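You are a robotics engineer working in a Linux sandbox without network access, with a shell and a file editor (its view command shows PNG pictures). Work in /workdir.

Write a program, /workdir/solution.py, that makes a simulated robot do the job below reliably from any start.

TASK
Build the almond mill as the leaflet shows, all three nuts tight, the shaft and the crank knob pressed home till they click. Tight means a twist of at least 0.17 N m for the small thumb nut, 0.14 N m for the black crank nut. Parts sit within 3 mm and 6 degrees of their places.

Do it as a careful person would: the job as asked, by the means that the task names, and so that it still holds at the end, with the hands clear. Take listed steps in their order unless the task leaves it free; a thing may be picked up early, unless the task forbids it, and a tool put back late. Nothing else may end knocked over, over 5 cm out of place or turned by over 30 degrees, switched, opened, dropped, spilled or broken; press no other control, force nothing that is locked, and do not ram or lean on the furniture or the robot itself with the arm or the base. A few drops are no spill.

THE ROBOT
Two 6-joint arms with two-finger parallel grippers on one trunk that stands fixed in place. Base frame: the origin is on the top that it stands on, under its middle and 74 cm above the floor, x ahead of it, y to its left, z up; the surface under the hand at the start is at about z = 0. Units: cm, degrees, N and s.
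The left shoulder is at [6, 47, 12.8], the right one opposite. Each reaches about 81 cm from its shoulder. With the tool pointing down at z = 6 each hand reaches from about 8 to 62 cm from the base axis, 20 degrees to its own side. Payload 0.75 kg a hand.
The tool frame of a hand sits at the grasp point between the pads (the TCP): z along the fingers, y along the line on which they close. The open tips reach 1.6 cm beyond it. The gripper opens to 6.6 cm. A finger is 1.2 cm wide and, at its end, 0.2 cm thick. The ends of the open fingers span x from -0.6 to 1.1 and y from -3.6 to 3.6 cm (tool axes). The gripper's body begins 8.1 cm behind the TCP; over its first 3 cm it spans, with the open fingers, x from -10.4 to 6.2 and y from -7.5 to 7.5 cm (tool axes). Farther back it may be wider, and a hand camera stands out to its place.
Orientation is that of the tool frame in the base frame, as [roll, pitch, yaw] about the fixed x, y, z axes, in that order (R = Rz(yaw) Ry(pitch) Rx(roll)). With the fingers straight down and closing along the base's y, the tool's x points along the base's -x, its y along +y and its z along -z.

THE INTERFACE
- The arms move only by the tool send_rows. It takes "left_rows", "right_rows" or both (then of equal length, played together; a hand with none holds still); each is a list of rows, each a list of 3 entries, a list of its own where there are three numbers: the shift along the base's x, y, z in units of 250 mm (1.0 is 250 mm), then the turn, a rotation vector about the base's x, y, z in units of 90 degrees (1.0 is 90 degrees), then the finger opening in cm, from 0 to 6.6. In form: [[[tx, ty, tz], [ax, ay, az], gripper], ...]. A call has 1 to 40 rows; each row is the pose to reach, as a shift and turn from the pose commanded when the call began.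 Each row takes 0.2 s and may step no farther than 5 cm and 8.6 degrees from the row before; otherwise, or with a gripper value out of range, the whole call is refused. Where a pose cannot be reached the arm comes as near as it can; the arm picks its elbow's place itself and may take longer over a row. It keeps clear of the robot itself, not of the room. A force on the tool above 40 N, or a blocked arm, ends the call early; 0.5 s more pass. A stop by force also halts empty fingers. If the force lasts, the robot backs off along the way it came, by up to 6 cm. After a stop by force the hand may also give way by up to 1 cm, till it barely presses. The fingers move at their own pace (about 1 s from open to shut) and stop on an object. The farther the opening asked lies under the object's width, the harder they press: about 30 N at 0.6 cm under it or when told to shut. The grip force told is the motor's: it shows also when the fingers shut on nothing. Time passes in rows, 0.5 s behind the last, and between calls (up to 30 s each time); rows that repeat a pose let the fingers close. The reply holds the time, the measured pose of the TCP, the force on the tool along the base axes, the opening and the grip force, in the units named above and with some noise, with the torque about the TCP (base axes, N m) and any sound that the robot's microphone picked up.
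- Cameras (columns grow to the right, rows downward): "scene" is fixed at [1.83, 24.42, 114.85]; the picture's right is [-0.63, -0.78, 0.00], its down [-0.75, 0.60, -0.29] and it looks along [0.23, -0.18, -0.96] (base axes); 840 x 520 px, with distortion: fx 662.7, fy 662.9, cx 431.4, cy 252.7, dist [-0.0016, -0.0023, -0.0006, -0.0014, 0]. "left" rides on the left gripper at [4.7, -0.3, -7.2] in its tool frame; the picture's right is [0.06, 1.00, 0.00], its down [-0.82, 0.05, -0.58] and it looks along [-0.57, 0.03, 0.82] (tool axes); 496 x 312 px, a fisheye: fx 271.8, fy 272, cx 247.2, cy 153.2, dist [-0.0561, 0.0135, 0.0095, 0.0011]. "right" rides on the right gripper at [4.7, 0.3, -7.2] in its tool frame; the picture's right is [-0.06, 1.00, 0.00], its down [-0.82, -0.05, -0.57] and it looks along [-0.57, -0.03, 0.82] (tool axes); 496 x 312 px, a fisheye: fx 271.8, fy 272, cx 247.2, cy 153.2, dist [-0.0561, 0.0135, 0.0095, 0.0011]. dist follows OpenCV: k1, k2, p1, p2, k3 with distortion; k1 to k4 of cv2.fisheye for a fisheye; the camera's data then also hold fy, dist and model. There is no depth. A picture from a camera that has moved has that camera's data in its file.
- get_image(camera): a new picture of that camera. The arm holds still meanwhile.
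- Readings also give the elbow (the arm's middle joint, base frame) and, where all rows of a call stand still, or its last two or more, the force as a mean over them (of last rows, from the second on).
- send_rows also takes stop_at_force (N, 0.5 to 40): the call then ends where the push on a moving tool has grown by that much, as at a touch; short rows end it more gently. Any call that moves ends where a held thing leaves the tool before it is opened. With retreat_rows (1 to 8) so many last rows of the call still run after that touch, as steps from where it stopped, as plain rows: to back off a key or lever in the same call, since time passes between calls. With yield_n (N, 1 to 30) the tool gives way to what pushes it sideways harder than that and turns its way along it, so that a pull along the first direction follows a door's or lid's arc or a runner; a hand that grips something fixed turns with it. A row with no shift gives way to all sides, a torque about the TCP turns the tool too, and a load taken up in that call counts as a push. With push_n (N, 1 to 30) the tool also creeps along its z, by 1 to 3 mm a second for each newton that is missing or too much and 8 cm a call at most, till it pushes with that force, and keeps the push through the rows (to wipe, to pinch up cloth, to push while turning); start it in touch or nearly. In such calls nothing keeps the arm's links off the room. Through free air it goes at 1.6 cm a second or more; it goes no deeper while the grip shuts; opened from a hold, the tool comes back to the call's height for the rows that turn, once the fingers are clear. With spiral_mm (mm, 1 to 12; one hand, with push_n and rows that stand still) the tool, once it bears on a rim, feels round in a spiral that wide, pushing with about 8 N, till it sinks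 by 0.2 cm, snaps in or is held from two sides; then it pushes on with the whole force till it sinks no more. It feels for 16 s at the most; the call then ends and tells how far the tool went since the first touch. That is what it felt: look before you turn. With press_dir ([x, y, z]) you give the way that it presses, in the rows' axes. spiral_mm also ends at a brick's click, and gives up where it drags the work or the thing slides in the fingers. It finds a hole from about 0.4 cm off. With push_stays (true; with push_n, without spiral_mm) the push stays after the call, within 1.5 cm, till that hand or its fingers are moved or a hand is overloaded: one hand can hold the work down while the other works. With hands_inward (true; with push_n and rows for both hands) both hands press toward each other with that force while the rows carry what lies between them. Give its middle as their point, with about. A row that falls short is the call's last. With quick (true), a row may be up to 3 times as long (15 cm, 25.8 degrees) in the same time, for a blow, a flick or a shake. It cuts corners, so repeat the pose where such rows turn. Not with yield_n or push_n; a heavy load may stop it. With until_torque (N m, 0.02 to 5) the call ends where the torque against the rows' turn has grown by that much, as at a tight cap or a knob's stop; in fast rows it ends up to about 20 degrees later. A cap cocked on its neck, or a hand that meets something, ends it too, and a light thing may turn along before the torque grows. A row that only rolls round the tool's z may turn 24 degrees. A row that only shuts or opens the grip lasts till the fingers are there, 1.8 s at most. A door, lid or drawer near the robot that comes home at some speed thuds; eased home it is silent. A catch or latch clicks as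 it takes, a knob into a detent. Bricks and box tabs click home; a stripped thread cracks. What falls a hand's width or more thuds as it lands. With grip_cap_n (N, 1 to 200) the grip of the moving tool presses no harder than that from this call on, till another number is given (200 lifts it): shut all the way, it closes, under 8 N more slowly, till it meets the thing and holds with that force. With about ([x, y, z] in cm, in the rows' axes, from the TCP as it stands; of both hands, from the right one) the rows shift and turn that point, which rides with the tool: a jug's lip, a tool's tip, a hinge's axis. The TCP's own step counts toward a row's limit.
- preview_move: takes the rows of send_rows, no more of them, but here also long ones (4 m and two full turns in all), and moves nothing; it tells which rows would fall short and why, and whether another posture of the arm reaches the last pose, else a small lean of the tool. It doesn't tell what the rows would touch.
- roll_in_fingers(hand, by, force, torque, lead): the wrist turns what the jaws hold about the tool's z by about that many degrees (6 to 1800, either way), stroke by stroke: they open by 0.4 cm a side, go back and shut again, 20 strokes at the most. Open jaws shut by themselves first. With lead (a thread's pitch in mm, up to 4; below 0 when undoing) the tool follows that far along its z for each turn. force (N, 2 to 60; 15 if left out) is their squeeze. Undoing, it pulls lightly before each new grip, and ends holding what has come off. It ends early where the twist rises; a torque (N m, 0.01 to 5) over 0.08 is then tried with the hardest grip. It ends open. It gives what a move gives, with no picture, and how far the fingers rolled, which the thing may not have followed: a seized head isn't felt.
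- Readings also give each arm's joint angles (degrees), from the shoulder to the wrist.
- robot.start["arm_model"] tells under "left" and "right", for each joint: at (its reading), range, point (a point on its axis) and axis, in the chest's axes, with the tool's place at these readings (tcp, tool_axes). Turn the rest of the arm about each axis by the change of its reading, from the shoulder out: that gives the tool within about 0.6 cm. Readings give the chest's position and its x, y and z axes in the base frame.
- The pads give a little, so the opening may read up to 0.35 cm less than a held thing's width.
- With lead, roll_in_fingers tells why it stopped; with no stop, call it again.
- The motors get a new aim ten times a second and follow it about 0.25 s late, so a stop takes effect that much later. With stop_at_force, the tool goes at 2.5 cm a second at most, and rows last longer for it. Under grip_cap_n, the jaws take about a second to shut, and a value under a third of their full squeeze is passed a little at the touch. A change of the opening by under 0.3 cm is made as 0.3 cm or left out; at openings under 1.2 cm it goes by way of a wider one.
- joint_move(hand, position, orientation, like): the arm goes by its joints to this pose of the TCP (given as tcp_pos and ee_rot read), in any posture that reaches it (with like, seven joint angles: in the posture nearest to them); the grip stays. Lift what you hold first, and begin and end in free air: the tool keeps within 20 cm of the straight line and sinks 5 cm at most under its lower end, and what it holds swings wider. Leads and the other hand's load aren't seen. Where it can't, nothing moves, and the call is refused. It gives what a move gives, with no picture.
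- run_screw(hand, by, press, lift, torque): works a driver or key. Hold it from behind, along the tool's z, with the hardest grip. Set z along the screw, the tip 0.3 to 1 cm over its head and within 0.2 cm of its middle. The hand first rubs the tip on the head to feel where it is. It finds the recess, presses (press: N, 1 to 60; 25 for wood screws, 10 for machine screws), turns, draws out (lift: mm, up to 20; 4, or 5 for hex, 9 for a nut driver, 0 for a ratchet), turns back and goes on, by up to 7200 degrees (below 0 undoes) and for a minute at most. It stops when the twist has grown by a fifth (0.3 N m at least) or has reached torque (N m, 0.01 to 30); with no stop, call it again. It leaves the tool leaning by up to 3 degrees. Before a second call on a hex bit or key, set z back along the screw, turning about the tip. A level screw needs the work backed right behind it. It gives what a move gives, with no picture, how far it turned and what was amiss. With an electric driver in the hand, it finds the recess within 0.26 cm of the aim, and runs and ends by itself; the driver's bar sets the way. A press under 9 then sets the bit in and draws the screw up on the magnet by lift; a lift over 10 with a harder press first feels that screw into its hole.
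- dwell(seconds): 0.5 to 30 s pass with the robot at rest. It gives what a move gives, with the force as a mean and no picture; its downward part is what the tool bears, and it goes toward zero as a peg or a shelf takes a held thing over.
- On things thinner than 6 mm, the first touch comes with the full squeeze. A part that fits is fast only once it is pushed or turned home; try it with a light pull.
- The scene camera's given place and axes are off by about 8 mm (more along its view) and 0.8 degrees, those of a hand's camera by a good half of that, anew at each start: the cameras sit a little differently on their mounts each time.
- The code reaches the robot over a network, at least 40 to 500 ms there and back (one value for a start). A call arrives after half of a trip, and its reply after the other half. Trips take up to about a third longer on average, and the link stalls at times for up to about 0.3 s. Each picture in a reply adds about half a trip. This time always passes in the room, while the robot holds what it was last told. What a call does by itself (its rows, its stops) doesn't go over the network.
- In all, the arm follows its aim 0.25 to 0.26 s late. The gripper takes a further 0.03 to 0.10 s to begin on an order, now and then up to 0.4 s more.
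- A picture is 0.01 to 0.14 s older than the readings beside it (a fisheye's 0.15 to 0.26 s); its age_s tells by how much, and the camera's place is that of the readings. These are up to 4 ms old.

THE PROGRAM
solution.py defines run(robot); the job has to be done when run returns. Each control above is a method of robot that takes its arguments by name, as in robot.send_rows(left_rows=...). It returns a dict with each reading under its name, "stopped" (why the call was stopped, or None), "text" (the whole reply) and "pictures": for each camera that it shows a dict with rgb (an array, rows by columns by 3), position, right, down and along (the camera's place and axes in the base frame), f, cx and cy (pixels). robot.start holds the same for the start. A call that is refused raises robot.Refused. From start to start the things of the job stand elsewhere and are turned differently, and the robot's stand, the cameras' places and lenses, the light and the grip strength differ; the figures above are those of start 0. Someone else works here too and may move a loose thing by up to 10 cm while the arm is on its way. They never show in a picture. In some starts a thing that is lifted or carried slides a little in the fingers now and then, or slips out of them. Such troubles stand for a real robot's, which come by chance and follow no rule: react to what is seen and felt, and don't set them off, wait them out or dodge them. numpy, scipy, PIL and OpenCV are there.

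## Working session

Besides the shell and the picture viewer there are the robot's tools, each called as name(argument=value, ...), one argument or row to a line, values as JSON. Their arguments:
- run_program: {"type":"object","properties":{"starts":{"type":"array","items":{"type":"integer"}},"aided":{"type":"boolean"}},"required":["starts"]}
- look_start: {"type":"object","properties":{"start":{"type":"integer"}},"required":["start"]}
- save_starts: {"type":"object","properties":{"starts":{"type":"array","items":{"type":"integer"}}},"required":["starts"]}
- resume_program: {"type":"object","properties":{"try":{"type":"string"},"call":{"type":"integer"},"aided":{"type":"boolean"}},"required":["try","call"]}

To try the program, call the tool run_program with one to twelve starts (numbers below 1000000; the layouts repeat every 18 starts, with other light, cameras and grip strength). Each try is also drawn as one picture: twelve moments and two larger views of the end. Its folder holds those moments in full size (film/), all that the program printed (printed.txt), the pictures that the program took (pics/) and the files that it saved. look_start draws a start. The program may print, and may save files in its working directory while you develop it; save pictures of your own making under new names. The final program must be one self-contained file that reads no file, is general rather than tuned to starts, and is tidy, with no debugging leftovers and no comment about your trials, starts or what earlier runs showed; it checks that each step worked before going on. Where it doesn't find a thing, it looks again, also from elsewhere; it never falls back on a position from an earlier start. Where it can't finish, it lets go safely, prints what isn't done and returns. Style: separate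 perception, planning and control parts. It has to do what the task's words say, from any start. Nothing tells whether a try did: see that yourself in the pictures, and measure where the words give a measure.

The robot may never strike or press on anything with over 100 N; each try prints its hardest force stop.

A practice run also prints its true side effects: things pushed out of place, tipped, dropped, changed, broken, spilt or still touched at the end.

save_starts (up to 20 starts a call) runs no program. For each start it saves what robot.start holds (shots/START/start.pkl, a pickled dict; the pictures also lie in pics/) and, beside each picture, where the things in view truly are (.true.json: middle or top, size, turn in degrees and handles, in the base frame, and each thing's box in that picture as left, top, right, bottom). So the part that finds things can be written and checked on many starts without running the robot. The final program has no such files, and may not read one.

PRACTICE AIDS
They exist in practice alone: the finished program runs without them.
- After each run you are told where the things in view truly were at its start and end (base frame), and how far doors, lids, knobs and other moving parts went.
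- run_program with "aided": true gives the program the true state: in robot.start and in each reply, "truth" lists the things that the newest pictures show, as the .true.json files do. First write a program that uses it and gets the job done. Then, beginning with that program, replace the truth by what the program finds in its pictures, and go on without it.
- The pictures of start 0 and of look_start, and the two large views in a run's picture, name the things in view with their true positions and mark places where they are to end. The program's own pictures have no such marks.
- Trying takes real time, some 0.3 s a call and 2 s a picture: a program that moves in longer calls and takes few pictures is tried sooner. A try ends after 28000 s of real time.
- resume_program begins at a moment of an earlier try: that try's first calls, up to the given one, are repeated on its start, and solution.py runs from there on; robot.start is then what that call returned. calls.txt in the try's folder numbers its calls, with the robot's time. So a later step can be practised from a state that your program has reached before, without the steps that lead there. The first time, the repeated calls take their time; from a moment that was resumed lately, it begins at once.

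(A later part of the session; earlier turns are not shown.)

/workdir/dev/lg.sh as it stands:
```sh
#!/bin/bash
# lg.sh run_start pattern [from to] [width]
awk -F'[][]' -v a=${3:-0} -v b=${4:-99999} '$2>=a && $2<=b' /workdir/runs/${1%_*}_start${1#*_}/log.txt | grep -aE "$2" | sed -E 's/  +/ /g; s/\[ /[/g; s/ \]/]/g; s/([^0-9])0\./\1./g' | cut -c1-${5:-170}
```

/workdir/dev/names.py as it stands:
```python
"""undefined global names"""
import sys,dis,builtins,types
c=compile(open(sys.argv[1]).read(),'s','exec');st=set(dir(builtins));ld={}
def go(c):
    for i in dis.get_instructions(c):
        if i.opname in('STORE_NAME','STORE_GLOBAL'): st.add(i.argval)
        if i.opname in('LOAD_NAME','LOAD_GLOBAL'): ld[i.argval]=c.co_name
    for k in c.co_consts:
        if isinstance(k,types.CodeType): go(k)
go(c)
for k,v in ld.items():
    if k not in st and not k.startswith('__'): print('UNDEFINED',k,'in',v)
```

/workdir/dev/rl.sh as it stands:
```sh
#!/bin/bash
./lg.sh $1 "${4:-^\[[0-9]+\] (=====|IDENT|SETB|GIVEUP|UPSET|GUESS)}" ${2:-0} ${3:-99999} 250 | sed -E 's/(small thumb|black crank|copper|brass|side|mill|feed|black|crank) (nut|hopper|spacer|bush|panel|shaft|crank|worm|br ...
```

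```bash
cd /workdir/dev && for s in 61 65 67 69; do echo == $s; ./rl.sh 036_$s | sed -E 's/(GUESSES.*)\] [.0-9]+ \[[^]]*\] [.0-9]+ \[[^]]*\] \(/\1 (/; s/panel //'| cut -c1-150; done; ./lg.sh 036_68 'SEEN|go ' 222 237 140
```

```text
== 61
[45] = att 0>0 left cost 2.9 tilt -7 spot False
[74] IDENT 3 0:.30 90:.39 90:.72 [40.9 26.7 1.7] tilt 91.5 ([40.9,26.6,1.8] 90)
[74] = att 0>0 left cost 2.8 tilt -7 spot False
[80] SETBACK the lost
[89] IDENT 3 0:.65 90:.30 90:.65 [40.9 26.7 1.7] tilt 86.9 ([40.9,26.6,1.8] 90)
[89] = att 0>0 left cost 2.8 tilt -7 spot False
[130] = att 90>90 left cost 4.1 tilt 45 spot [24. 20.]
[155] IDENT 3 0:.71 90:.32 90:.73 [37.1 29.6 1.2] tilt 66.5 ([37.1,29.5,1.3] 67)
[155] = att 90>90 left cost 9.2 tilt -40 spot [24. 20.]
[157] SETBACK the lost
[166] IDENT 3 0:.60 90:.21 90:.70 [37.1 29.6 1.2] tilt 66.3 ([37.1,29.5,1.3] 67)
[166] = att 90>90 left cost 10.4 tilt -40 spot [24. 20.]
[173] SETBACK something is in the hand's way
[176] = att 90>90 left cost 11.1 tilt 40 spot [24. 20.]
[184] SETBACK something is in the hand's way
[187] = att 90>90 left cost 11.7 tilt -40 spot [24. 20.]
[202] SETBACK the lost
[211] IDENT 3 0:.73 90:.27 90:.59 [37.2 29.6 1.3] tilt 65.4 ([37.1,29.5,1.3] 67)
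[211] = att 90>90 left cost 12.3 tilt 45 spot [24. 20.]
[225] SETBACK the lost
[228] GIVEUP the lost
[234] IDENT 3 0:.71 90:.24 90:.67 [37.2 29.6 1.3] tilt 65.5 ([37.1,29.5,1.3] 67)
[234] = att 0>0 left cost 221.5 tilt 50 spot [22. 18.]
[237] SETBACK the left arm was stopped: stopped in row 19 (left hand): the force on the tool passed its limit at 42 N (the readings are from after the
[240] = att 0>0 left cost 222.5 tilt 50 spot [22. 18.]
[243] SETBACK the left arm was stopped: stopped in row 18 (left hand): the force on the tool passed its limit at 44 N (the readings are from after the
[246] = att 0>0 left cost 226.6 tilt 50 spot [22. 18.]
[249] SETBACK the left arm was stopped: stopped in row 18 (left hand): the force on the tool passed its limit at 41 N (the readings are from after the
[252] = att 0>0 left cost 223.9 tilt 50 spot [22. 18.]
[255] SETBACK the left arm was stopped: stopped in row 19 (left hand): the force on the tool passed its limit at 42 N (the readings are from after the
[258] = att 0>0 left cost 229.1 tilt 50 spot [22. 18.]
[261] SETBACK the left arm was stopped: stopped in row 19 (left hand): the force on the tool passed its limit at 40 N (the readings are from after the
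[264] = att 0>0 left cost 153.7 tilt 45 spot [22. 18.]
[269] SETBACK the left arm was stopped: stopped in row 4 (left hand): the arm was blocked (hand on something outside); the commanded pose is now the m
[272] GIVEUP the left arm was stopped: stopped in row 4 (left hand): the arm was blocked (hand on something outside); the commanded pose is now the me
[272] = green deck plate att 0>0 left cost .5 tilt 0 spot False
[289] SETBACK the left arm was stopped: stopped in row 5 (left hand): the held thing left the tool; the commanded pose is now the measured one
[298] IDENT green deck plate 3 0:.74 [33.0 48.6 1.0] tilt .4 ([32.9,48.5,1.1] 0)
[298] = green deck plate att 0>0 left cost .5 tilt 0 spot False
[334] = shaft att 0>0 left cost 5.8 tilt 25 spot False
[364] IDENT shaft 3 0:.19 90:.25 [48.9 -2.1 .39] tilt 90.0 ([44.9,-3.9,.4] 90)
[369] GUESSES shaft 44.3 1.5 .76 [44.5 -3.8] .51 [38.4 17.5 ([44.9,-3.9,.4] 90)
[376] IDENT shaft 3 0:.18 90:.57 [44.9 -3.7 .47] tilt 89.8 ([44.9,-3.9,.4] 90)
[376] = shaft att 90>90 right cost 19.1 tilt 15 spot [16. 6.]
[381] SETBACK something is in the hand's way
[384] = shaft att 90>90 None cost inf tilt 0 spot False
[384] GIVEUP the shaft or its place is out of reach
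== 65
[45] = att 0>0 left cost .3 tilt 0 spot False
[74] IDENT 3 0:.72 90:.35 90:.39 [40.6 26.1 2.9] tilt 1.8 ([40.6,26.4,2.9] 0)
[74] = att 0>0 left cost .3 tilt 0 spot False
[113] = att 0>0 left cost .6 tilt 0 spot False
[142] IDENT 3 0:.36 90:.40 90:.66 [43.9 26.2 1.8] tilt 89.0 ([43.9,26.6,1.8] 90)
[142] = att 0>0 left cost .6 tilt 0 spot False
[186] = att 90>90 left cost 4.6 tilt -45 spot [30. 26.]
[211] IDENT 3 0:.51 90:.43 90:.64 [42.7 26.0 1.7] tilt 90.0 ([42.7,26.4,1.8] 90)
[211] = att 90>90 left cost 5.5 tilt -40 spot [30. 26.]
[239] IDENT 3 0:.21 90:.64 90:.29 [29.9 25.9 4.7] tilt 89.6 ([29.9,26.3,4.7] 90)
[239] = att 90>90 left cost .1 tilt 0 spot [30. 26.]
[268] IDENT 3 0:.31 90:.65 90:.23 [30.0 26.0 4.7] tilt 89.5 ([29.9,26.3,4.7] 90)
[268] = att 90>0 left cost 2.9 tilt -45 spot [14. 4.]
[298] IDENT 3 0:.69 90:.41 90:.27 [14.1 3.9 2.4] tilt .3 ([14.0,4.3,2.5] 0)
[298] = att 0>0 left cost .3 tilt 0 spot False
[337] = green deck plate att 0>0 left cost .2 tilt 0 spot False
[373] = shaft att 0>0 left cost 5.4 tilt 33 spot False
[403] IDENT shaft 3 0:.39 90:.20 [47.6 -3.6 6.0] tilt .2 None
[407] GUESSES shaft 46.1 -5.6 .68 [35.6 -8.6] .54 [32.1 -6.9] .48 [26.6 3.7] .47 [36.3 -23.3] None
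[413] IDENT shaft 3 0:.16 90:.37 [35.6 -7.3 .38] tilt 89.8 None
[419] IDENT shaft 3 0:.15 90:.26 [31.1 -5.7 .4] tilt 90.2 None
[424] GUESSES shaft 52 0 .65 [46.5 -10.0] .63 [47.3 -11.4] .60 [36.0 -6.6] .43 [48.4 7.8] None
[432] IDENT shaft 3 0:.11 90:.18 [45.4 -10.2 .38] tilt 89.8 None
[438] IDENT shaft 3 0:.10 90:.18 [48.9 -12.8 .4] tilt 90.0 None
[444] IDENT shaft 3 0:.18 90:.39 [35.5 -8.0 .4] tilt 90.1 None
[449] GUESSES shaft 32 0 .92 [47.3 11.9] .47 [34.2 -12.9] .47 [31.6 -6.6] .46 [39.6 19.2] None
[455] IDENT shaft 3 0:.20 90:.19 [48.2 13.3 5.5] tilt .9 None
[455] = shaft att 0>0 left cost 5.5 tilt 33 spot False
== 67
[45] = att 0>0 left cost .3 tilt 0 spot False
[74] IDENT 3 0:.62 90:.28 90:.33 [40.7 25.4 2.9] tilt .7 ([40.6,25.8,2.9] 0)
[74] = att 0>0 left cost .3 tilt 0 spot False
[120] = att 0>0 left cost 1.7 tilt 7 spot False
[149] IDENT 3 0:.63 90:.31 90:.44 [44.7 26.3 2.8] tilt .2 ([44.6,26.6,2.9] 0)
[149] = att 0>0 left cost 1.7 tilt 7 spot False
[187] = att 0>0 left cost .3 tilt 0 spot False
[216] IDENT 3 0:.62 90:.23 90:.42 [48.7 26.2 2.8] tilt .5 ([48.6,26.5,2.9] 0)
[216] = att 0>0 left cost .3 tilt 0 spot False
[254] = green deck plate att 0>0 left cost .2 tilt 0 spot False
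[291] = shaft att 0>0 left cost 5.8 tilt 33 spot False
[322] IDENT shaft 3 0:.14 90:.23 [49.0 -2.0 .4] tilt 89.9 None
[326] GUESSES shaft 44.6 -3.0 .48 [30.6 -1.1] .47 [25.7 1.5] .42 [26.9 -6.7] .41 [38.8 -17.5] None
[330] GUESSES shaft 52 0 .52 [36. -12.2] .44 [51.1 -1.3] .37 [47.8 3.7] .35 [41.8 -9.2] None
[337] IDENT shaft 3 0:.12 90:.22 [37.5 -13.7 .41] tilt 90.0 ([51.0,-1.5,.4] 90)
[341] GUESSES shaft 32 0 .46 [28.1 .64] .44 [20.2 -.78] .43 [42.7 -3.4] .41 [26.0 -6.5] None
[345] GUESSES shaft 52 -22 .61 [39.9 -20.9] .47 [49.2 -28.1 ([51.0,-1.5,.4] 90)
[351] IDENT shaft 3 0:.16 90:.24 [38.8 -21.4 .39] tilt 90.0 None
[355] GUESSES shaft 32 -22 .37 [19.2 -17.2] .36 [45.4 -2.9] .35 [43.5 -19.0] .33 [36.7 -20.1] None
[360] GUESSES shaft 52 22 .62 [56.9 35.5] .44 [47.3 12.0] .42 [54.8 27.7] .40 [44.0 22.2] None
[366] IDENT shaft 3 0:.09 90:.14 [58.1 37.1 .39] tilt 90.0 None
[370] GUESSES shaft 32 22 .53 [47.9 18.6] .44 [38.7 17.8] .43 [37.5 18.6] .43 [44.7 22.8] None
[376] IDENT shaft 3 0:.12 90:.12 [48.4 18.7 .39] tilt 90.0 None
[381] GUESSES shaft 12 0 .58 [21.4 -.92] .45 [18.0 15.5 ([51.0,-1.5,.4] 90)
[387] IDENT shaft 3 0:.19 90:.17 [22.9 -2.0 5.6] tilt .7 None
[391] GUESSES shaft 12 -22 .55 [-8.6 -36.4] .45 [19.5 -38.4] .43 [21.5 -5.4] .36 [6.3 -12.3] None
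[394] SETBACK the right arm fell short of a pose
[403] IDENT shaft 3 0:.15 90:.22 [49.0 -2.2 .4] tilt 90.0 None
[407] GUESSES shaft 44.6 -3.0 .60 [29.3 -1.5] .51 [51.1 -2.0] .50 [26.9 -6.8] .42 [28.5 -1.8] None
[415] IDENT shaft 3 0:.13 90:.20 [30.7 -2.5 .37] tilt 89.9 None
[422] IDENT shaft 3 0:.17 90:.44 [51.0 -2.0 .56] tilt 90.2 None
[428] IDENT shaft 3 0:.13 90:.14 [26.4 -7.7 .4] tilt 90.0 None
[432] GUESSES shaft 52 0 .49 [51.3 -2.3] .37 [47.9 3.5] .35 [42.0 -9.0] .30 [40.7 -3.5] None
[432] = shaft att 90>90 left cost 12.6 tilt 25 spot [44. 40.]
[461] IDENT shaft 3 0:.15 90:.37 [43.9 39.9 .44] tilt 89.8 None
[465] GUESSES shaft 44.0 40.0 .62 [44.7 29.3] .51 [54. 28.4] .41 [42.3 34.6] .40 [24.5 32.6] None
[471] IDENT shaft 3 0:.20 90:.43 [45.0 29.3 .39] tilt 90.0 None
[478] IDENT shaft 3 0:.17 90:.17 [53.8 27.5 5.6] tilt 1.1 None
[482] GUESSES shaft 52 42 .74 [44.7 29.5] .59 [43.9 39.7] .53 [51.1 35.0] .43 [51.0 31.6] None
[488] IDENT shaft 3 0:.10 90:.24 [49.5 34.5 .38] tilt 90.1 None
[488] = shaft att 90>90 left cost 4.7 tilt 0 spot [44. 40.]
[494] SETBACK something is in the hand's way
[497] = shaft att 90>90 left cost 4.9 tilt 0 spot [44. 40.]
[499] SETBACK the shaft lost
[508] IDENT shaft 3 0:.20 90:.48 [44.8 29.3 .38] tilt 90.1 None
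[512] GUESSES shaft 44.8 29.4 .52 [44.0 39.8] .47 [44.8 30.1] .43 [58.4 30.4] .37 [37.6 40.3] None
[518] IDENT shaft 3 0:.16 90:.36 [43.9 39.9 .46] tilt 89.9 None
[518] = shaft att 90>90 left cost 4.8 tilt 0 spot [44. 40.]
[524] SETBACK something is in the hand's way
[527] = shaft att 90>90 left cost 5.8 tilt 0 spot [44. 40.]
[529] SETBACK the shaft lost
[532] GIVEUP the shaft lost
== 69
[45] = att 0>0 left cost .3 tilt 0 spot False
[74] IDENT 3 0:.64 90:.28 90:.64 [42.3 28.1 2.4] tilt 62.3 ([42.3,28.5,2.5] 64)
[74] = att 0>0 left cost .3 tilt 0 spot False
[119] = att 0>0 left cost 4.2 tilt 0 spot False
[149] IDENT 3 0:.43 90:.32 90:.58 [42.6 28.1 1.6] tilt 87.3 ([42.7,28.6,1.8] 90)
[149] = att 90>90 left cost 3.0 tilt 0 spot [44. 40.]
[179] IDENT 3 0:.29 90:.29 90:.68 [44.1 40.0 .31] tilt 91.5 ([44.1,40.5,.4] 90)
[179] = att 90>90 left cost 3.1 tilt 45 spot [44. 40.]
[209] IDENT 3 0:.33 90:.56 90:.31 [43.8 40.0 4.7] tilt 90.4 ([44.0,40.3,4.7] 90)
[209] = att 90>0 left cost 3.2 tilt 45 spot [44. 40.]
[242] IDENT 3 0:.65 90:.26 90:.26 [43.9 40.1 2.1] tilt .2 ([43.8,40.5,2.5] 180)
[242] = att 0>0 left cost .6 tilt 0 spot False
[283] = att 90>90 left cost 8.3 tilt 0 spot [44. 38.]
[285] SETBACK the lost
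[294] IDENT 3 0:.33 90:.36 90:.53 [44.7 27.1 .69] tilt 95.4 ([51.4,28.1,1.3] 112)
[294] = att 90>90 left cost 4.3 tilt -7 spot [44. 38.]
[301] SETBACK something is in the hand's way
[304] = att 90>90 left cost 4.3 tilt 0 spot [44. 38.]
[310] SETBACK something is in the hand's way
[313] = att 90>90 left cost 4.9 tilt 0 spot [44. 38.]
[319] SETBACK something is in the hand's way
[322] = att 90>90 left cost 4.5 tilt 0 spot [44. 38.]
[328] SETBACK something is in the hand's way
[331] = att 90>90 left cost 11.1 tilt 40 spot [44. 38.]
[339] SETBACK something is in the hand's way
[342] GIVEUP something is in the hand's way
[342] = green deck plate att 0>0 left cost .5 tilt 0 spot False
[377] = shaft att 0>0 left cost 5.4 tilt 33 spot False
[407] IDENT shaft 3 0:.18 90:.22 [49.3 -2.6 .39] tilt 90.0 None
[411] GUESSES shaft 45.5 -3.9 .62 [42.1 -12.1] .48 [49.2 8.3] .47 [44.9 -10.2] .44 [43.5 1.5] None
[417] IDENT shaft 3 0:.20 90:.43 [43.0 -11.4 .43] tilt 89.9 None
[422] GUESSES shaft 52 0 .57 [45.4 -10.2] .53 [40.3 -6.2] .48 [47.6 11.5] .35 [48.1 7.2] None
[429] IDENT shaft 3 0:.17 90:.47 [46.8 -9.6 .58] tilt 89.8 None
[435] IDENT shaft 3 0:.21 90:.26 [41.5 -6.8 .37] tilt 90.0 None
[435] = shaft att 90>90 right cost 2.6 tilt 33 spot [14. 18.]
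[465] IDENT shaft 3 0:.16 90:.49 [14.3 19.1 .48] tilt 89.8 ([14.5,19.5,.4] 90)
[469] GUESSES shaft 14.0 18.0 .67 [14.4 19.0] .42 [14.6 14.2 ([14.5,19.5,.4] 90)
[475] IDENT shaft 3 0:.17 90:.44 [14.4 19.1 .42] tilt 89.7 ([14.5,19.5,.4] 90)
[475] = shaft att 90>90 left cost .3 tilt 0 spot [44. 44.]
[504] IDENT shaft 3 0:.18 90:.41 [44.1 44.1 .48] tilt 90.0 ([44.1,44.4,.4] 90)
[508] GUESSES shaft 44.0 44.0 .56 [44.2 44.0] .53 [36.4 37.4 ([44.1,44.4,.4] 90)
[514] IDENT shaft 3 0:.21 90:.25 [37.9 36.5 .39] tilt 89.9 ([44.1,44.4,.4] 90)
[520] IDENT shaft 3 0:.14 90:.30 [30.0 28.4 .44] tilt 90.0 ([44.1,44.4,.4] 90)
[524] GUESSES shaft 52 42 .64 [44.4 30.1] .63 [44.2 43.8 ([44.1,44.4,.4] 90)
[530] IDENT shaft 3 0:.20 90:.31 [44.0 29.5 .41] tilt 90.3 ([44.1,44.4,.4] 90)
[536] IDENT shaft 3 0:.11 90:.23 [41.2 34.4 .37] tilt 90.1 ([44.1,44.4,.4] 90)
[542] IDENT shaft 3 0:.18 90:.35 [44.7 23.0 .39] tilt 90.0 ([44.1,44.4,.4] 90)
[542] = shaft att 90>0 left cost 3.2 tilt 45 spot False
[225] SEEN copper spacer 1 sup .67 100 [.08 -.15 -.] [28.95 .43 1.14] yaw -48.0 tilt .2 ([29.5, .4, 1.0], -140.0, 90)
[228] go 1.35 lag .61 bear 6.0 miss [-.1 .09 -.14] err [. . . .]
[233] SEEN copper spacer 1 sup .67 99 [.01 -.03 -.] [28.96 .41 1.14] yaw -48.6 tilt .2 ([29.5, .4, 1.0], -140.0, 90)
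[236] go 1.35 lag .31 bear 4.8 miss [-.11 -.03 -.39] err [. . . .]
```

```bash
cd /workdir/dev && cat vm.py; ./lg.sh 036_61 'SEEN|GRIP|left the|HELD' 130 150 200; ./lg.sh 036_65 'SEEN|GRIP|left the|HELD' 186 239 200; ./lg.sh 036_69 'SEEN|GRIP|left the|HELD|TAP|BOTT|press|PRESS|heard' 542 600 200;  python3 vm.py 036_start67:418,420,422,457,459,461 036_start69:500,502,504 z=1 cols=3
```

```text
from load import *
def marks(run):
    f=open(rundir(run)+'/marks.pkl','rb');M=[]
    try:
        while 1: M.append(pickle.load(f))
    except EOFError: return M
if __name__=='__main__':
    # vm.py run:n,n,.. [z=1.5] [cols=2] [crop=idx] [raw=1]
    o=dict(a.split('=') for a in sys.argv[1:] if '=' in a);ims=[]
    for a in sys.argv[1:]:
        if '=' in a: continue
        run,ns=a.split(':');M=marks(run)
        for n in map(int,ns.split(',')):
            v=view(run,n);it=[(KINDS[k].shape,p) for m,k,p in M if m==n]
            kw=dict(crop=int(o['crop']),size=int(o.get('size',500)),pad=int(o.get('pad',20))) if 'crop' in o else dict(z=float(o.get('z',1.5)))
            im=np.ascontiguousarray(overlay(v,it,draw='raw' not in o,**kw));cv2.putText(im,f'{run[4:]}:{n}',(4,14),0,.45,(255,255,0),1);ims.append(im)
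    mont(ims,int(o.get('cols',2)),1)
[132] SEEN side panel 1 sup .67 127 [-.08 -.01 -.] [40.84 26.73 1.79] yaw 86.2 tilt 3.1 ([40.9, 26.6, 1.8], -94.0, 90)
[138] SEEN side panel 2 sup .78 163 [.08 .02 -.12] [40.92 26.74 1.67] yaw 86.3 tilt 3.1 ([40.9, 26.6, 1.8], -94.0, 90)
[142] GRIPPED side panel w 4.85 sup .67 105 tilt 3.1 moved [-.15 .01 .16] d [-.03 .01 .2]
[188] SEEN side panel 1 sup .72 282 [-.11 .04 .] [43.79 26.3 1.83] yaw -89.6 tilt 1.1 ([43.9, 26.6, 1.8], -90.0, 90)
[194] SEEN side panel 2 sup .74 552 [.02 .02 -.01] [43.8 26.33 1.83] yaw -89.7 tilt 1.1 ([43.9, 26.6, 1.8], -90.0, 90)
[198] GRIPPED side panel w 4.83 sup .72 235 tilt 1.1 moved [.05 .04 .04] d [.06 -.02 -.04]
[213] SEEN side panel 1 sup .81 270 [.07 .04 -.] [42.82 26.13 1.78] yaw -91.3 tilt .8 ([42.7, 26.4, 1.8], -91.0, 90)
[219] SEEN side panel 2 sup .74 540 [-.02 .02 .03] [42.8 26.16 1.81] yaw -91.5 tilt .8 ([42.7, 26.4, 1.8], -91.0, 90)
[223] GRIPPED side panel w 4.83 sup .67 240 tilt .8 moved [.03 .05 .03] d [.01 -.04 -.1]
[226] HELD side panel w 4.83 sup [.67 .66 .69] took 0 same [-.01 -.02 -.] slid -.01 swung -.7 [29.93 25.95 7.13] yaw 133.6 tilt .5 ([29.9, 26.3, 7.1], -138.0, 90)
[548] SEEN mill shaft 1 sup .56 225 [. .23 -.] [44.15 44.34 .48] yaw -109.6 tilt .0 ([44.1, 44.4, .4], 160.0, 90)
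[554] SEEN mill shaft 2 sup .60 529 [.03 .03 -.06] [44.18 44.37 .42] yaw -109.6 tilt .0 ([44.1, 44.4, .4], 160.0, 90)
[558] GRIPPED mill shaft w .68 sup .51 245 tilt .1 moved [-. -.03 .] d [-.05 .01 -.02]
[561] HELD mill shaft w .68 sup [.45 .46 .45] took 0 same [-. .02 -.] slid -.27 swung -.0 [34.71 9.72 16.96] yaw 30.3 tilt .4 ([34.8, 10.0, 17.4], -122.0, 0)
[566] TAP True h -.72 [-.01 .05 -.23] bear .1
[569] BOTTOM [.04 . -.19 -.14]
[570] press 7 [33.53 8.95 13.] bear 8.3
[571] press 10 [33.55 8.92 12.98] bear 11.8
[572] . send l 3 t 1366.3 [33.74, 8.46, 13.8] F [-1.4, -2.1, 16.8] Tz .25 w .68 33.1 heard: snap
[572] press 13 [33.47 8.93 12.87] bear 14.4
```

View /workdir/v/a.png

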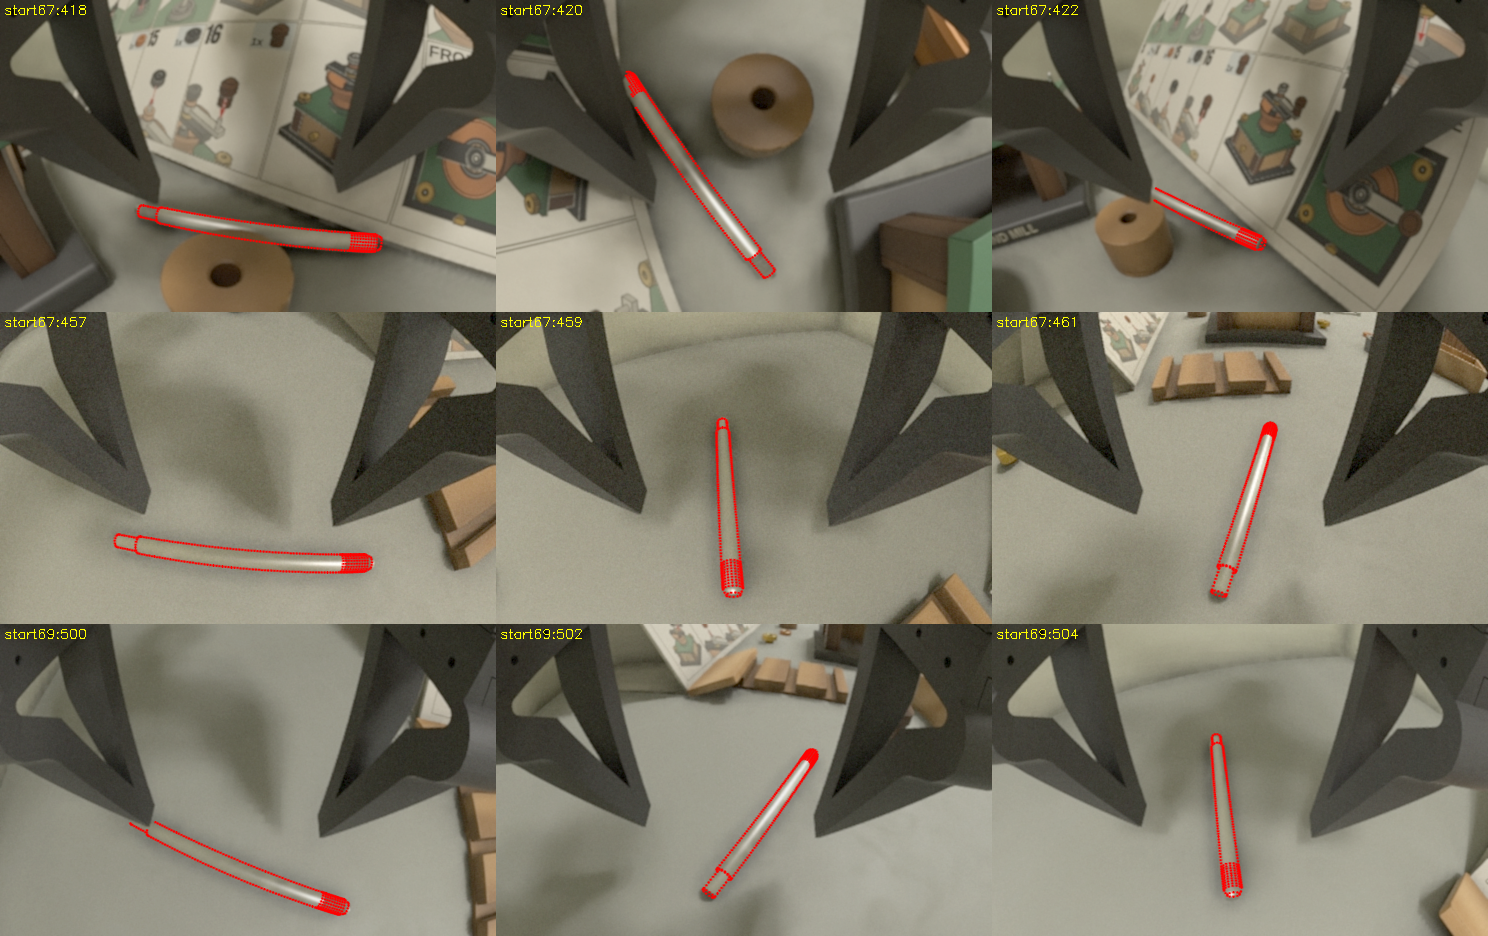

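```bash
cd /workdir/dev; ls; wc -c src/*; cat mk.sh; cat ed.py
```

```text
all.py
an10.py
an9.py
an9b.py
ba005.pkl
cal0.pkl
cal0.py
cal2.py
caltest.py
calx.py
cam.py
crop.py
dims.py
dims2.py
drops.py
dv.py
e.py
e1.py
e2.py
e3.py
e4.py
e5.py
ed.py
far.pkl
fing.py
fing2.py
gs.py
harness.py
hs.py
lg.sh
lib0.py
load.py
mk.sh
mont.py
names.py
near.py
plantest.py
rec.py
righttest.py
rl.sh
s1.txt
s2.txt
self.pkl
servo2.py
servofit.py
sfm1.py
sfm2.py
sfm3.py
slips.py
src
src_024
src_026
src_030
src_034
src_035
st.py
state.py
survey_opt.py
sv.py
t.py
tr.py
tracks005.pkl
vm.py
x0.py
x1.py
x10.py
x11.py
x12.py
x13.py
x2.py
x3.py
x4.py
x5.py
x6.py
x7.py
x8.py
x9.py
  3027 src/00_geometry.py
  8135 src/10_solids.py
  4630 src/15_arm.py
  9932 src/17_parts.py
  2266 src/18_leaflet.py
 14786 src/20_view.py
  7431 src/22_calibrate.py
 12985 src/24_table.py
 16786 src/30_plan.py
  9979 src/40_control.py
 12881 src/45_skills.py
 32571 src/50_job.py
135409 total
#!/bin/bash
cd /workdir/dev; cat src/*.py "$@" > ../solution.py; python3 names.py ../solution.py; date
import glob
def f(n): return glob.glob(f'/workdir/dev/src/{n}_*.py')[0]
def rep(n,a,b,cnt=1):
    p=f(n) if isinstance(n,int) else n;s=open(p).read();assert s.count(a)>=1,('missing',a[:60]);assert cnt!=1 or s.count(a)==1,('many',a[:60]);open(p,'w').write(s.replace(a,b))
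def span(n,a,b,new):
    p=f(n) if isinstance(n,int) else n;s=open(p).read();assert s.count(a)==1,(s.count(a),a);i=s.index(a);j=s.index(b,i+1) if b else len(s);open(p,'w').write(s[:i]+new+s[j:])
```

```bash
cd /workdir/dev/src; cat 00_geometry.py 10_solids.py 15_arm.py
```

```text
"""Builds the almond mill of the leaflet with two soft arms and their hand cameras.

The file has five parts: geometry and models, perception, planning, control, and the job.
Lengths are in cm, angles in degrees, and poses are 4 x 4 matrices in the robot's base frame.
"""
import itertools
from contextlib import suppress
from copy import copy
from dataclasses import dataclass, field, replace
from functools import cached_property

import cv2
import numpy as np
from numpy.linalg import inv as inverse
from scipy.ndimage import map_coordinates
from scipy.optimize import least_squares, linear_sum_assignment
from scipy.spatial import ConvexHull
from scipy.spatial.transform import Rotation

# ======================================================================================
# GEOMETRY AND MODELS
# ======================================================================================

HANDS = ("left", "right")
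UP = np.array([0.0, 0.0, 1.0])
DOWN = np.diag([-1.0, 1.0, -1.0, 1.0])


def first(option):
    return option[0]


def shift(x=0.0, y=0.0, z=0.0):
    pose = np.eye(4)
    pose[:3, 3] = x, y, z
    return pose


def _turn(angle, i, j):
    pose = np.eye(4)
    c, s = np.cos(np.radians(angle)), np.sin(np.radians(angle))
    pose[i, i], pose[i, j], pose[j, i], pose[j, j] = c, -s, s, c
    return pose


def turn_x(angle):
    return _turn(angle, 1, 2)


def turn_y(angle):
    return _turn(angle, 2, 0)


def turn_z(angle):
    return _turn(angle, 0, 1)


def make_pose(position, rotation):
    pose = np.eye(4)
    pose[:3, :3], pose[:3, 3] = rotation, position
    return pose


def apply(pose, points):
    return np.asarray(points, float) @ pose[:3, :3].T + pose[:3, 3]


def twist(six):
    """The pose made of a shift and a rotation vector."""
    return make_pose(six[:3], cv2.Rodrigues(np.radians(np.asarray(six[3:], float)))[0])


def rotation_between(start, end):
    return Rotation.from_matrix(end[:3, :3] @ start[:3, :3].T).as_rotvec(degrees=True)


def blend(start, end, share):
    turned = twist([0, 0, 0, *(rotation_between(start, end) * share)]) @ start
    return make_pose(start[:3, 3] + share * (end[:3, 3] - start[:3, 3]), turned[:3, :3])


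def raised(pose, height):
    return shift(z=height) @ pose


def heading(vector):
    return float(np.degrees(np.arctan2(vector[1], vector[0])))


def yaw_of(pose):
    return heading(pose[:3, 0])


def tilt_of(pose):
    return float(np.degrees(np.arccos(np.clip(pose[2, 2], -1, 1))))


def upright(position, yaw=0.0):
    return shift(*position) @ turn_z(yaw)


def wrap(angle, period=360.0):
    return (angle + period / 2) % period - period / 2


def norm(vectors):
    return np.linalg.norm(vectors, axis=-1)


def unit(vectors):
    return vectors / np.maximum(norm(vectors), 1e-9)[..., None]


def flat_distance(a, b):
    return float(norm(a[:2, 3] - b[:2, 3]))


def circle(radius, count, z=0.0):
    angles = np.arange(count) * 2 * np.pi / count
    return np.c_[radius * np.cos(angles), radius * np.sin(angles), np.full(count, z)]


class Prism:
    """A polygon drawn up from one height to another, with round holes (x, y, radius)."""

    def __init__(self, corners, bottom, top, holes=()):
        self.corners = np.array(corners, float)
        self.bottom, self.top, self.holes = bottom, top, holes
        self.sides = np.roll(self.corners, -1, 0) - self.corners

    def edges(self, eye, spacing):
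        """Points along the edges, and the edges' directions there."""
        lines, rings = [], []
        for corner, side in zip(self.corners, self.sides):
            lines.append(((*corner, self.bottom), (*corner, self.top)))
            lines += [((*corner, z), (*(corner + side), z)) for z in (self.bottom, self.top)]
        for x, y, radius in self.holes:
            rings += [((x, y, z), radius) for z in (self.bottom, self.top)]
        return _sample_edges(lines, rings, spacing)

    def crossings(self, origins, rays):
        """Distances at which the rays meet each face; NaN where they miss it."""
        offset = self.corners[None] - origins[:, None, :2]
        across = rays[:, 0:1] * self.sides[:, 1] - rays[:, 1:2] * self.sides[:, 0] + 1e-12
        far = (offset[..., 0] * self.sides[:, 1] - offset[..., 1] * self.sides[:, 0]) / across
        along = (offset[..., 0] * rays[:, 1:2] - offset[..., 1] * rays[:, 0:1]) / across
        z = origins[:, 2:] + far * rays[:, 2:]
        hit = (along >= 0) & (along <= 1) & (z >= self.bottom) & (z <= self.top)
        found = [np.where(hit, far, np.nan)]
        for level in (self.bottom, self.top):
            far = (level - origins[:, 2:]) / (rays[:, 2:] + 1e-12)
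            inside = self._covers(origins[:, :2] + far * rays[:, :2])
            found.append(np.where(inside[:, None], far, np.nan))
        return np.hstack(found)

    def _covers(self, points):
        offset = points[:, None] - self.corners[None]
        share = offset[..., 1] / (self.sides[:, 1] + 1e-12)
        crossed = (share >= 0) & (share < 1) & (offset[..., 0] < share * self.sides[:, 0])
        inside = crossed.sum(1) % 2 == 1
        for x, y, radius in self.holes:
            inside &= norm(points - (x, y)) > radius
        return inside

    def hull(self):
        return np.array([(*c, z) for c in self.corners for z in (self.bottom, self.top)])

    def excess(self, points):
        """How far the points lie outside the bounding box, along each of its axes."""
        hull = self.hull()
        return np.maximum(hull.min(0) - points, points - hull.max(0))


class Lathe:
    """A closed profile of (radius, height) points, turned about an upright axis."""

    def __init__(self, profile, x=0.0, y=0.0):
        self.profile = np.array(profile, float)
        self.centre = np.array([x, y, 0.0])
        self.steps = np.roll(self.profile, -1, 0) - self.profile

    def edges(self, eye, spacing):
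        """Points along the rims and along the outline seen from the eye, with directions."""
        eye = eye - self.centre
        lines = []
        for (r, z), (dr, dz) in zip(self.profile, self.steps):
            if abs(dz) < 0.1 or r + dr / 2 < 0.01:
                continue
            cosine = (r + dr / dz * (eye[2] - z)) / max(norm(eye[:2]), 1e-6)
            for side in (-1, 1) if abs(cosine) < 1 else ():
                angle = np.arctan2(eye[1], eye[0]) + side * np.arccos(cosine)
                out = np.array([np.cos(angle), np.sin(angle), 0.0])
                start = self.centre + out * r + UP * z
                lines.append((start, start + out * dr + UP * dz))
        rings = [(self.centre + UP * z, r) for r, z in self.profile if r > 0]
        return _sample_edges(lines, rings, spacing)

    def crossings(self, origins, rays):
        """Distances at which the rays meet each face; NaN where they miss it."""
        origins = origins - self.centre
        found = []
        for (r, z), (dr, dz) in zip(self.profile, self.steps):
            if r + dr / 2 < 0.01:
                continue
            if abs(dz) < 1e-6:
                far = (z - origins[:, 2]) / (rays[:, 2] + 1e-12)
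                share = (norm(origins[:, :2] + far[:, None] * rays[:, :2]) - r) / dr
                found.append(np.where((share >= 0) & (share <= 1), far, np.nan))
                continue
            radius, growth = r + dr / dz * (origins[:, 2] - z), dr / dz * rays[:, 2]
            a = (rays[:, :2] ** 2).sum(1) - growth ** 2 + 1e-12
            b = (rays[:, :2] * origins[:, :2]).sum(1) - radius * growth
            square = b * b - a * ((origins[:, :2] ** 2).sum(1) - radius ** 2)
            for sign in (-1, 1):
                far = (sign * np.sqrt(np.abs(square)) - b) / a
                share = (origins[:, 2] + far * rays[:, 2] - z) / dz
                found.append(np.where((square > 0) & (share >= 0) & (share <= 1), far, np.nan))
        return np.array(found).T

    def hull(self):
        return np.vstack([circle(r, 12, z) for r, z in self.profile]) + self.centre

    def excess(self, points):
        """How far the points lie outside the bounding cylinder, across and along it."""
        (radius, top), bottom = self.profile.max(0), self.profile[:, 1].min()
        return np.c_[norm(points[:, :2] - self.centre[:2]) - radius,
                     np.maximum(bottom - points[:, 2], points[:, 2] - top)]


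class Moved:
    """A solid in another pose."""

    def __init__(self, solid, pose):
        self.solid, self.pose, self.back = solid, pose, inverse(pose)

    def edges(self, eye, spacing):
        points, directions = self.solid.edges(apply(self.back, eye), spacing)
        return apply(self.pose, points), directions @ self.back[:3, :3]

    def crossings(self, origins, rays):
        return self.solid.crossings(apply(self.back, origins), rays @ self.pose[:3, :3])

    def hull(self):
        return apply(self.pose, self.solid.hull())

    def excess(self, points):
        return self.solid.excess(apply(self.back, points))


def _sample_edges(lines, rings, spacing):
    points, directions = [], []
    for start, end in np.array(lines, float).reshape(-1, 2, 3):
        count = max(1, int(norm(end - start) / spacing))
        points.append(start + (end - start) * ((np.arange(count) + 0.5) / count)[:, None])
        directions.append(np.tile(unit(end - start), (count, 1)))
    for centre, radius in rings:
        out = circle(1.0, max(8, int(2 * np.pi * radius / spacing)))
        points.append(centre + out * radius)
        directions.append(np.c_[-out[:, 1], out[:, 0], out[:, 2]])
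    return np.vstack(points), np.vstack(directions)


def block(x0, x1, y0, y1, bottom, top, holes=()):
    return Prism([(x0, y0), (x1, y0), (x1, y1), (x0, y1)], bottom, top, holes)


class Shape:
    """Solids that make up one part; its origin is in the middle of its foot."""

    def __init__(self, *solids):
        self.solids = solids
        self.hull = np.vstack([solid.hull() for solid in solids])
        self.low, self.high = self.hull.min(0), self.hull.max(0)
        self.middle = (self.low + self.high) / 2
        self.radius = float(norm(self.hull[:, :2]).max())
        self.height = float(self.high[2])

    def edges(self, eye, spacing):
        edges = (solid.edges(eye, spacing) for solid in self.solids)
        return tuple(map(np.vstack, zip(*edges)))

    def hides(self, points, eye):
        """Which of the points the shape keeps from the eye's sight."""
        rays, reach = unit(eye - points), norm(eye - points)
        hidden = np.zeros(len(points), bool)
        near = norm(np.cross(self.middle - points, rays)) < norm(self.high - self.middle)
        for solid in self.solids:
            test = np.flatnonzero(near & ~hidden)
            if len(test):
                far = solid.crossings(points[test], rays[test])
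                hidden[test] = ((far > 0.06) & (far < reach[test, None])).any(1)
        return hidden

    def clearance(self, points):
        """Each point's distance from the shape's rough bounds; below zero inside them."""
        excesses = (solid.excess(points) for solid in self.solids)
        return np.min([norm(np.maximum(e, 0)) + np.minimum(e.max(1), 0) for e in excesses], 0)


class Kinematics:
    """One arm's geometry. Its six angles: waist, shoulder, elbow, roll, pitch and twist."""

    def __init__(self, model, chest):
        points, at = np.array(model["point"]), model["at"]
        self.sign = float(np.sign(model["axis"][0][2]))
        self.shoulder = points[1] + chest
        upper = points[3] - points[1]
        self.upper, self.fore = norm(upper), norm(points[5] - points[3])
        self.hand = norm(np.array(model["tcp"]) - points[5])
        outward = turn_z(self.sign * at[0])[:3, 0]
        self.crook = heading((upper[2], upper @ outward)) - at[1]
        self.limits = np.array(model["range"])[[0, 1, 3, 4, 5, 6]]
        self.camera = np.array([4.75, 0.3 * self.sign, -7.15])

    def angles(self, readings):
        sign = self.sign
        return np.array(readings)[[0, 1, 3, 4, 5, 6]] * (sign, 1, 1, sign, 1, sign)

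    def elbow(self, angles):
        lean = turn_z(angles[0]) @ turn_y(angles[1] + self.crook)
        return self.shoulder + lean[:3, 2] * self.upper

    def overhang(self, angles):
        """How far the upper arm stands out sideways beyond its shoulder."""
        waist, lean = np.radians(angles[:2])
        return (np.sign(self.shoulder[1]) * self.upper * np.sin(lean) * np.sin(waist)
                + 4.6 * abs(np.cos(waist)) + 1.5 * abs(np.sin(waist)))

    def hand_overhang(self, pose):
        return (np.sign(self.shoulder[1]) * (apply(pose, HAND_POINTS)[:, 1] - self.shoulder[1])).max()

    def hand_gap(self, pose):
        """How far the hand's middle is from the shoulder."""
        return norm(apply(pose, (0, 0, -9)) - self.shoulder)

    def wrist(self, pose):
        """The way from the shoulder to the wrist for a tool pose."""
        return pose[:3, 3] - pose[:3, 2] * self.hand - self.shoulder

    def forward(self, angles):
        forearm = turn_z(angles[0]) @ turn_y(angles[1] + angles[2]) @ shift(z=self.fore)
        wrist = turn_z(angles[3]) @ turn_y(angles[4]) @ turn_z(angles[5])
        return shift(*self.elbow(angles)) @ forearm @ wrist @ shift(z=self.hand)

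    def solve(self, pose):
        """The angles for a tool pose, elbow up and wrist bent down; None out of reach."""
        wrist = self.wrist(pose)
        span, a, b = norm(wrist), self.upper, self.fore
        if not 5 < span < a + b:
            return None
        waist, lean = heading(wrist), heading((wrist[2], norm(wrist[:2])))
        upper = lean - np.degrees(np.arccos((a * a + span * span - b * b) / (2 * a * span)))
        fore = lean + np.degrees(np.arccos((b * b + span * span - a * a) / (2 * b * span)))
        rest = (turn_z(waist) @ turn_y(fore))[:3, :3].T @ pose[:3, :3]
        return np.array([waist, upper - self.crook, fore - upper + self.crook,
                         heading(rest[:, 2]), tilt_of(rest), heading((-rest[2, 0], rest[2, 1]))])


# One finger in the tool's axes, with y counted outward from its pad: its blade, its root,
# and the three edges that its own camera sees against the background.
FINGER_BLADE = [(-0.3, 0, 1.6), (0.82, 0, 1.6), (-0.3, 0.17, 1.6), (0.82, 0.17, 1.6),
                (-2.35, 0.6, -4.2), (-2.35, 2.6, -4.2), (2.2, 0.65, -4.2), (2.0, 2.6, -4.2),
                (1.65, 2.05, -2.5)]
FINGER_ROOT = [(x, y, z) for y in (0.65, 2.62)
               for x, z in ((2.1, -3.9), (2.6, -4.45), (2.7, -5.2), (2.2, -7.0), (-2.2, -7.0),
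                            (-2.6, -5.0), (-2.35, -4.0))]
FINGER_EDGES = [((1.61, 2.01, -2.5), (0.79, 0.17, 1.6)), ((0.79, 0.01, 1.6), (-0.16, 0, 1.6)),
                ((-0.16, 0, 1.6), (-2.31, 0.6, -4.2))]
FINGER_HULLS = [ConvexHull(points).equations for points in (FINGER_BLADE, FINGER_ROOT)]
PAD = np.array([0.2, 0.0, 1.0])
WIDEST = 6.6

# The hand behind the fingers as boxes (x, y and z ranges): rail, motor, and the two cameras.
HAND_BOXES = [((-2.6, 2.3), (-7.5, 7.5), (-11.3, -8.1)), ((-3.4, 2.0), (-2.2, 2.2), (-21, -12)),
              ((2.8, 6.2), (-1.2, 1.2), (-9.0, -6.9)), ((-10.6, -3.4), (-2.3, 2.3), (-13, -9.6))]


def grid(box, step):
    axes = [np.linspace(low, high, int(np.ceil((high - low) / step)) + 1) for low, high in box]
    return np.array(list(itertools.product(*axes)))


HAND_POINTS = np.vstack([grid(box, 1.8) for box in HAND_BOXES])
FINGER_POINTS = np.vstack([np.linspace(FINGER_BLADE[tip], FINGER_BLADE[root], 6)
                           for tip, root in ((0, 4), (1, 6), (2, 5), (3, 7))] + [FINGER_ROOT])


def both_fingers(points, opening):
    """Points of one finger as those of both, in the tool's axes."""
    points = np.array(points, float) + (0, opening / 2, 0)
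    return np.concatenate([points, points * (1, -1, 1)])
```

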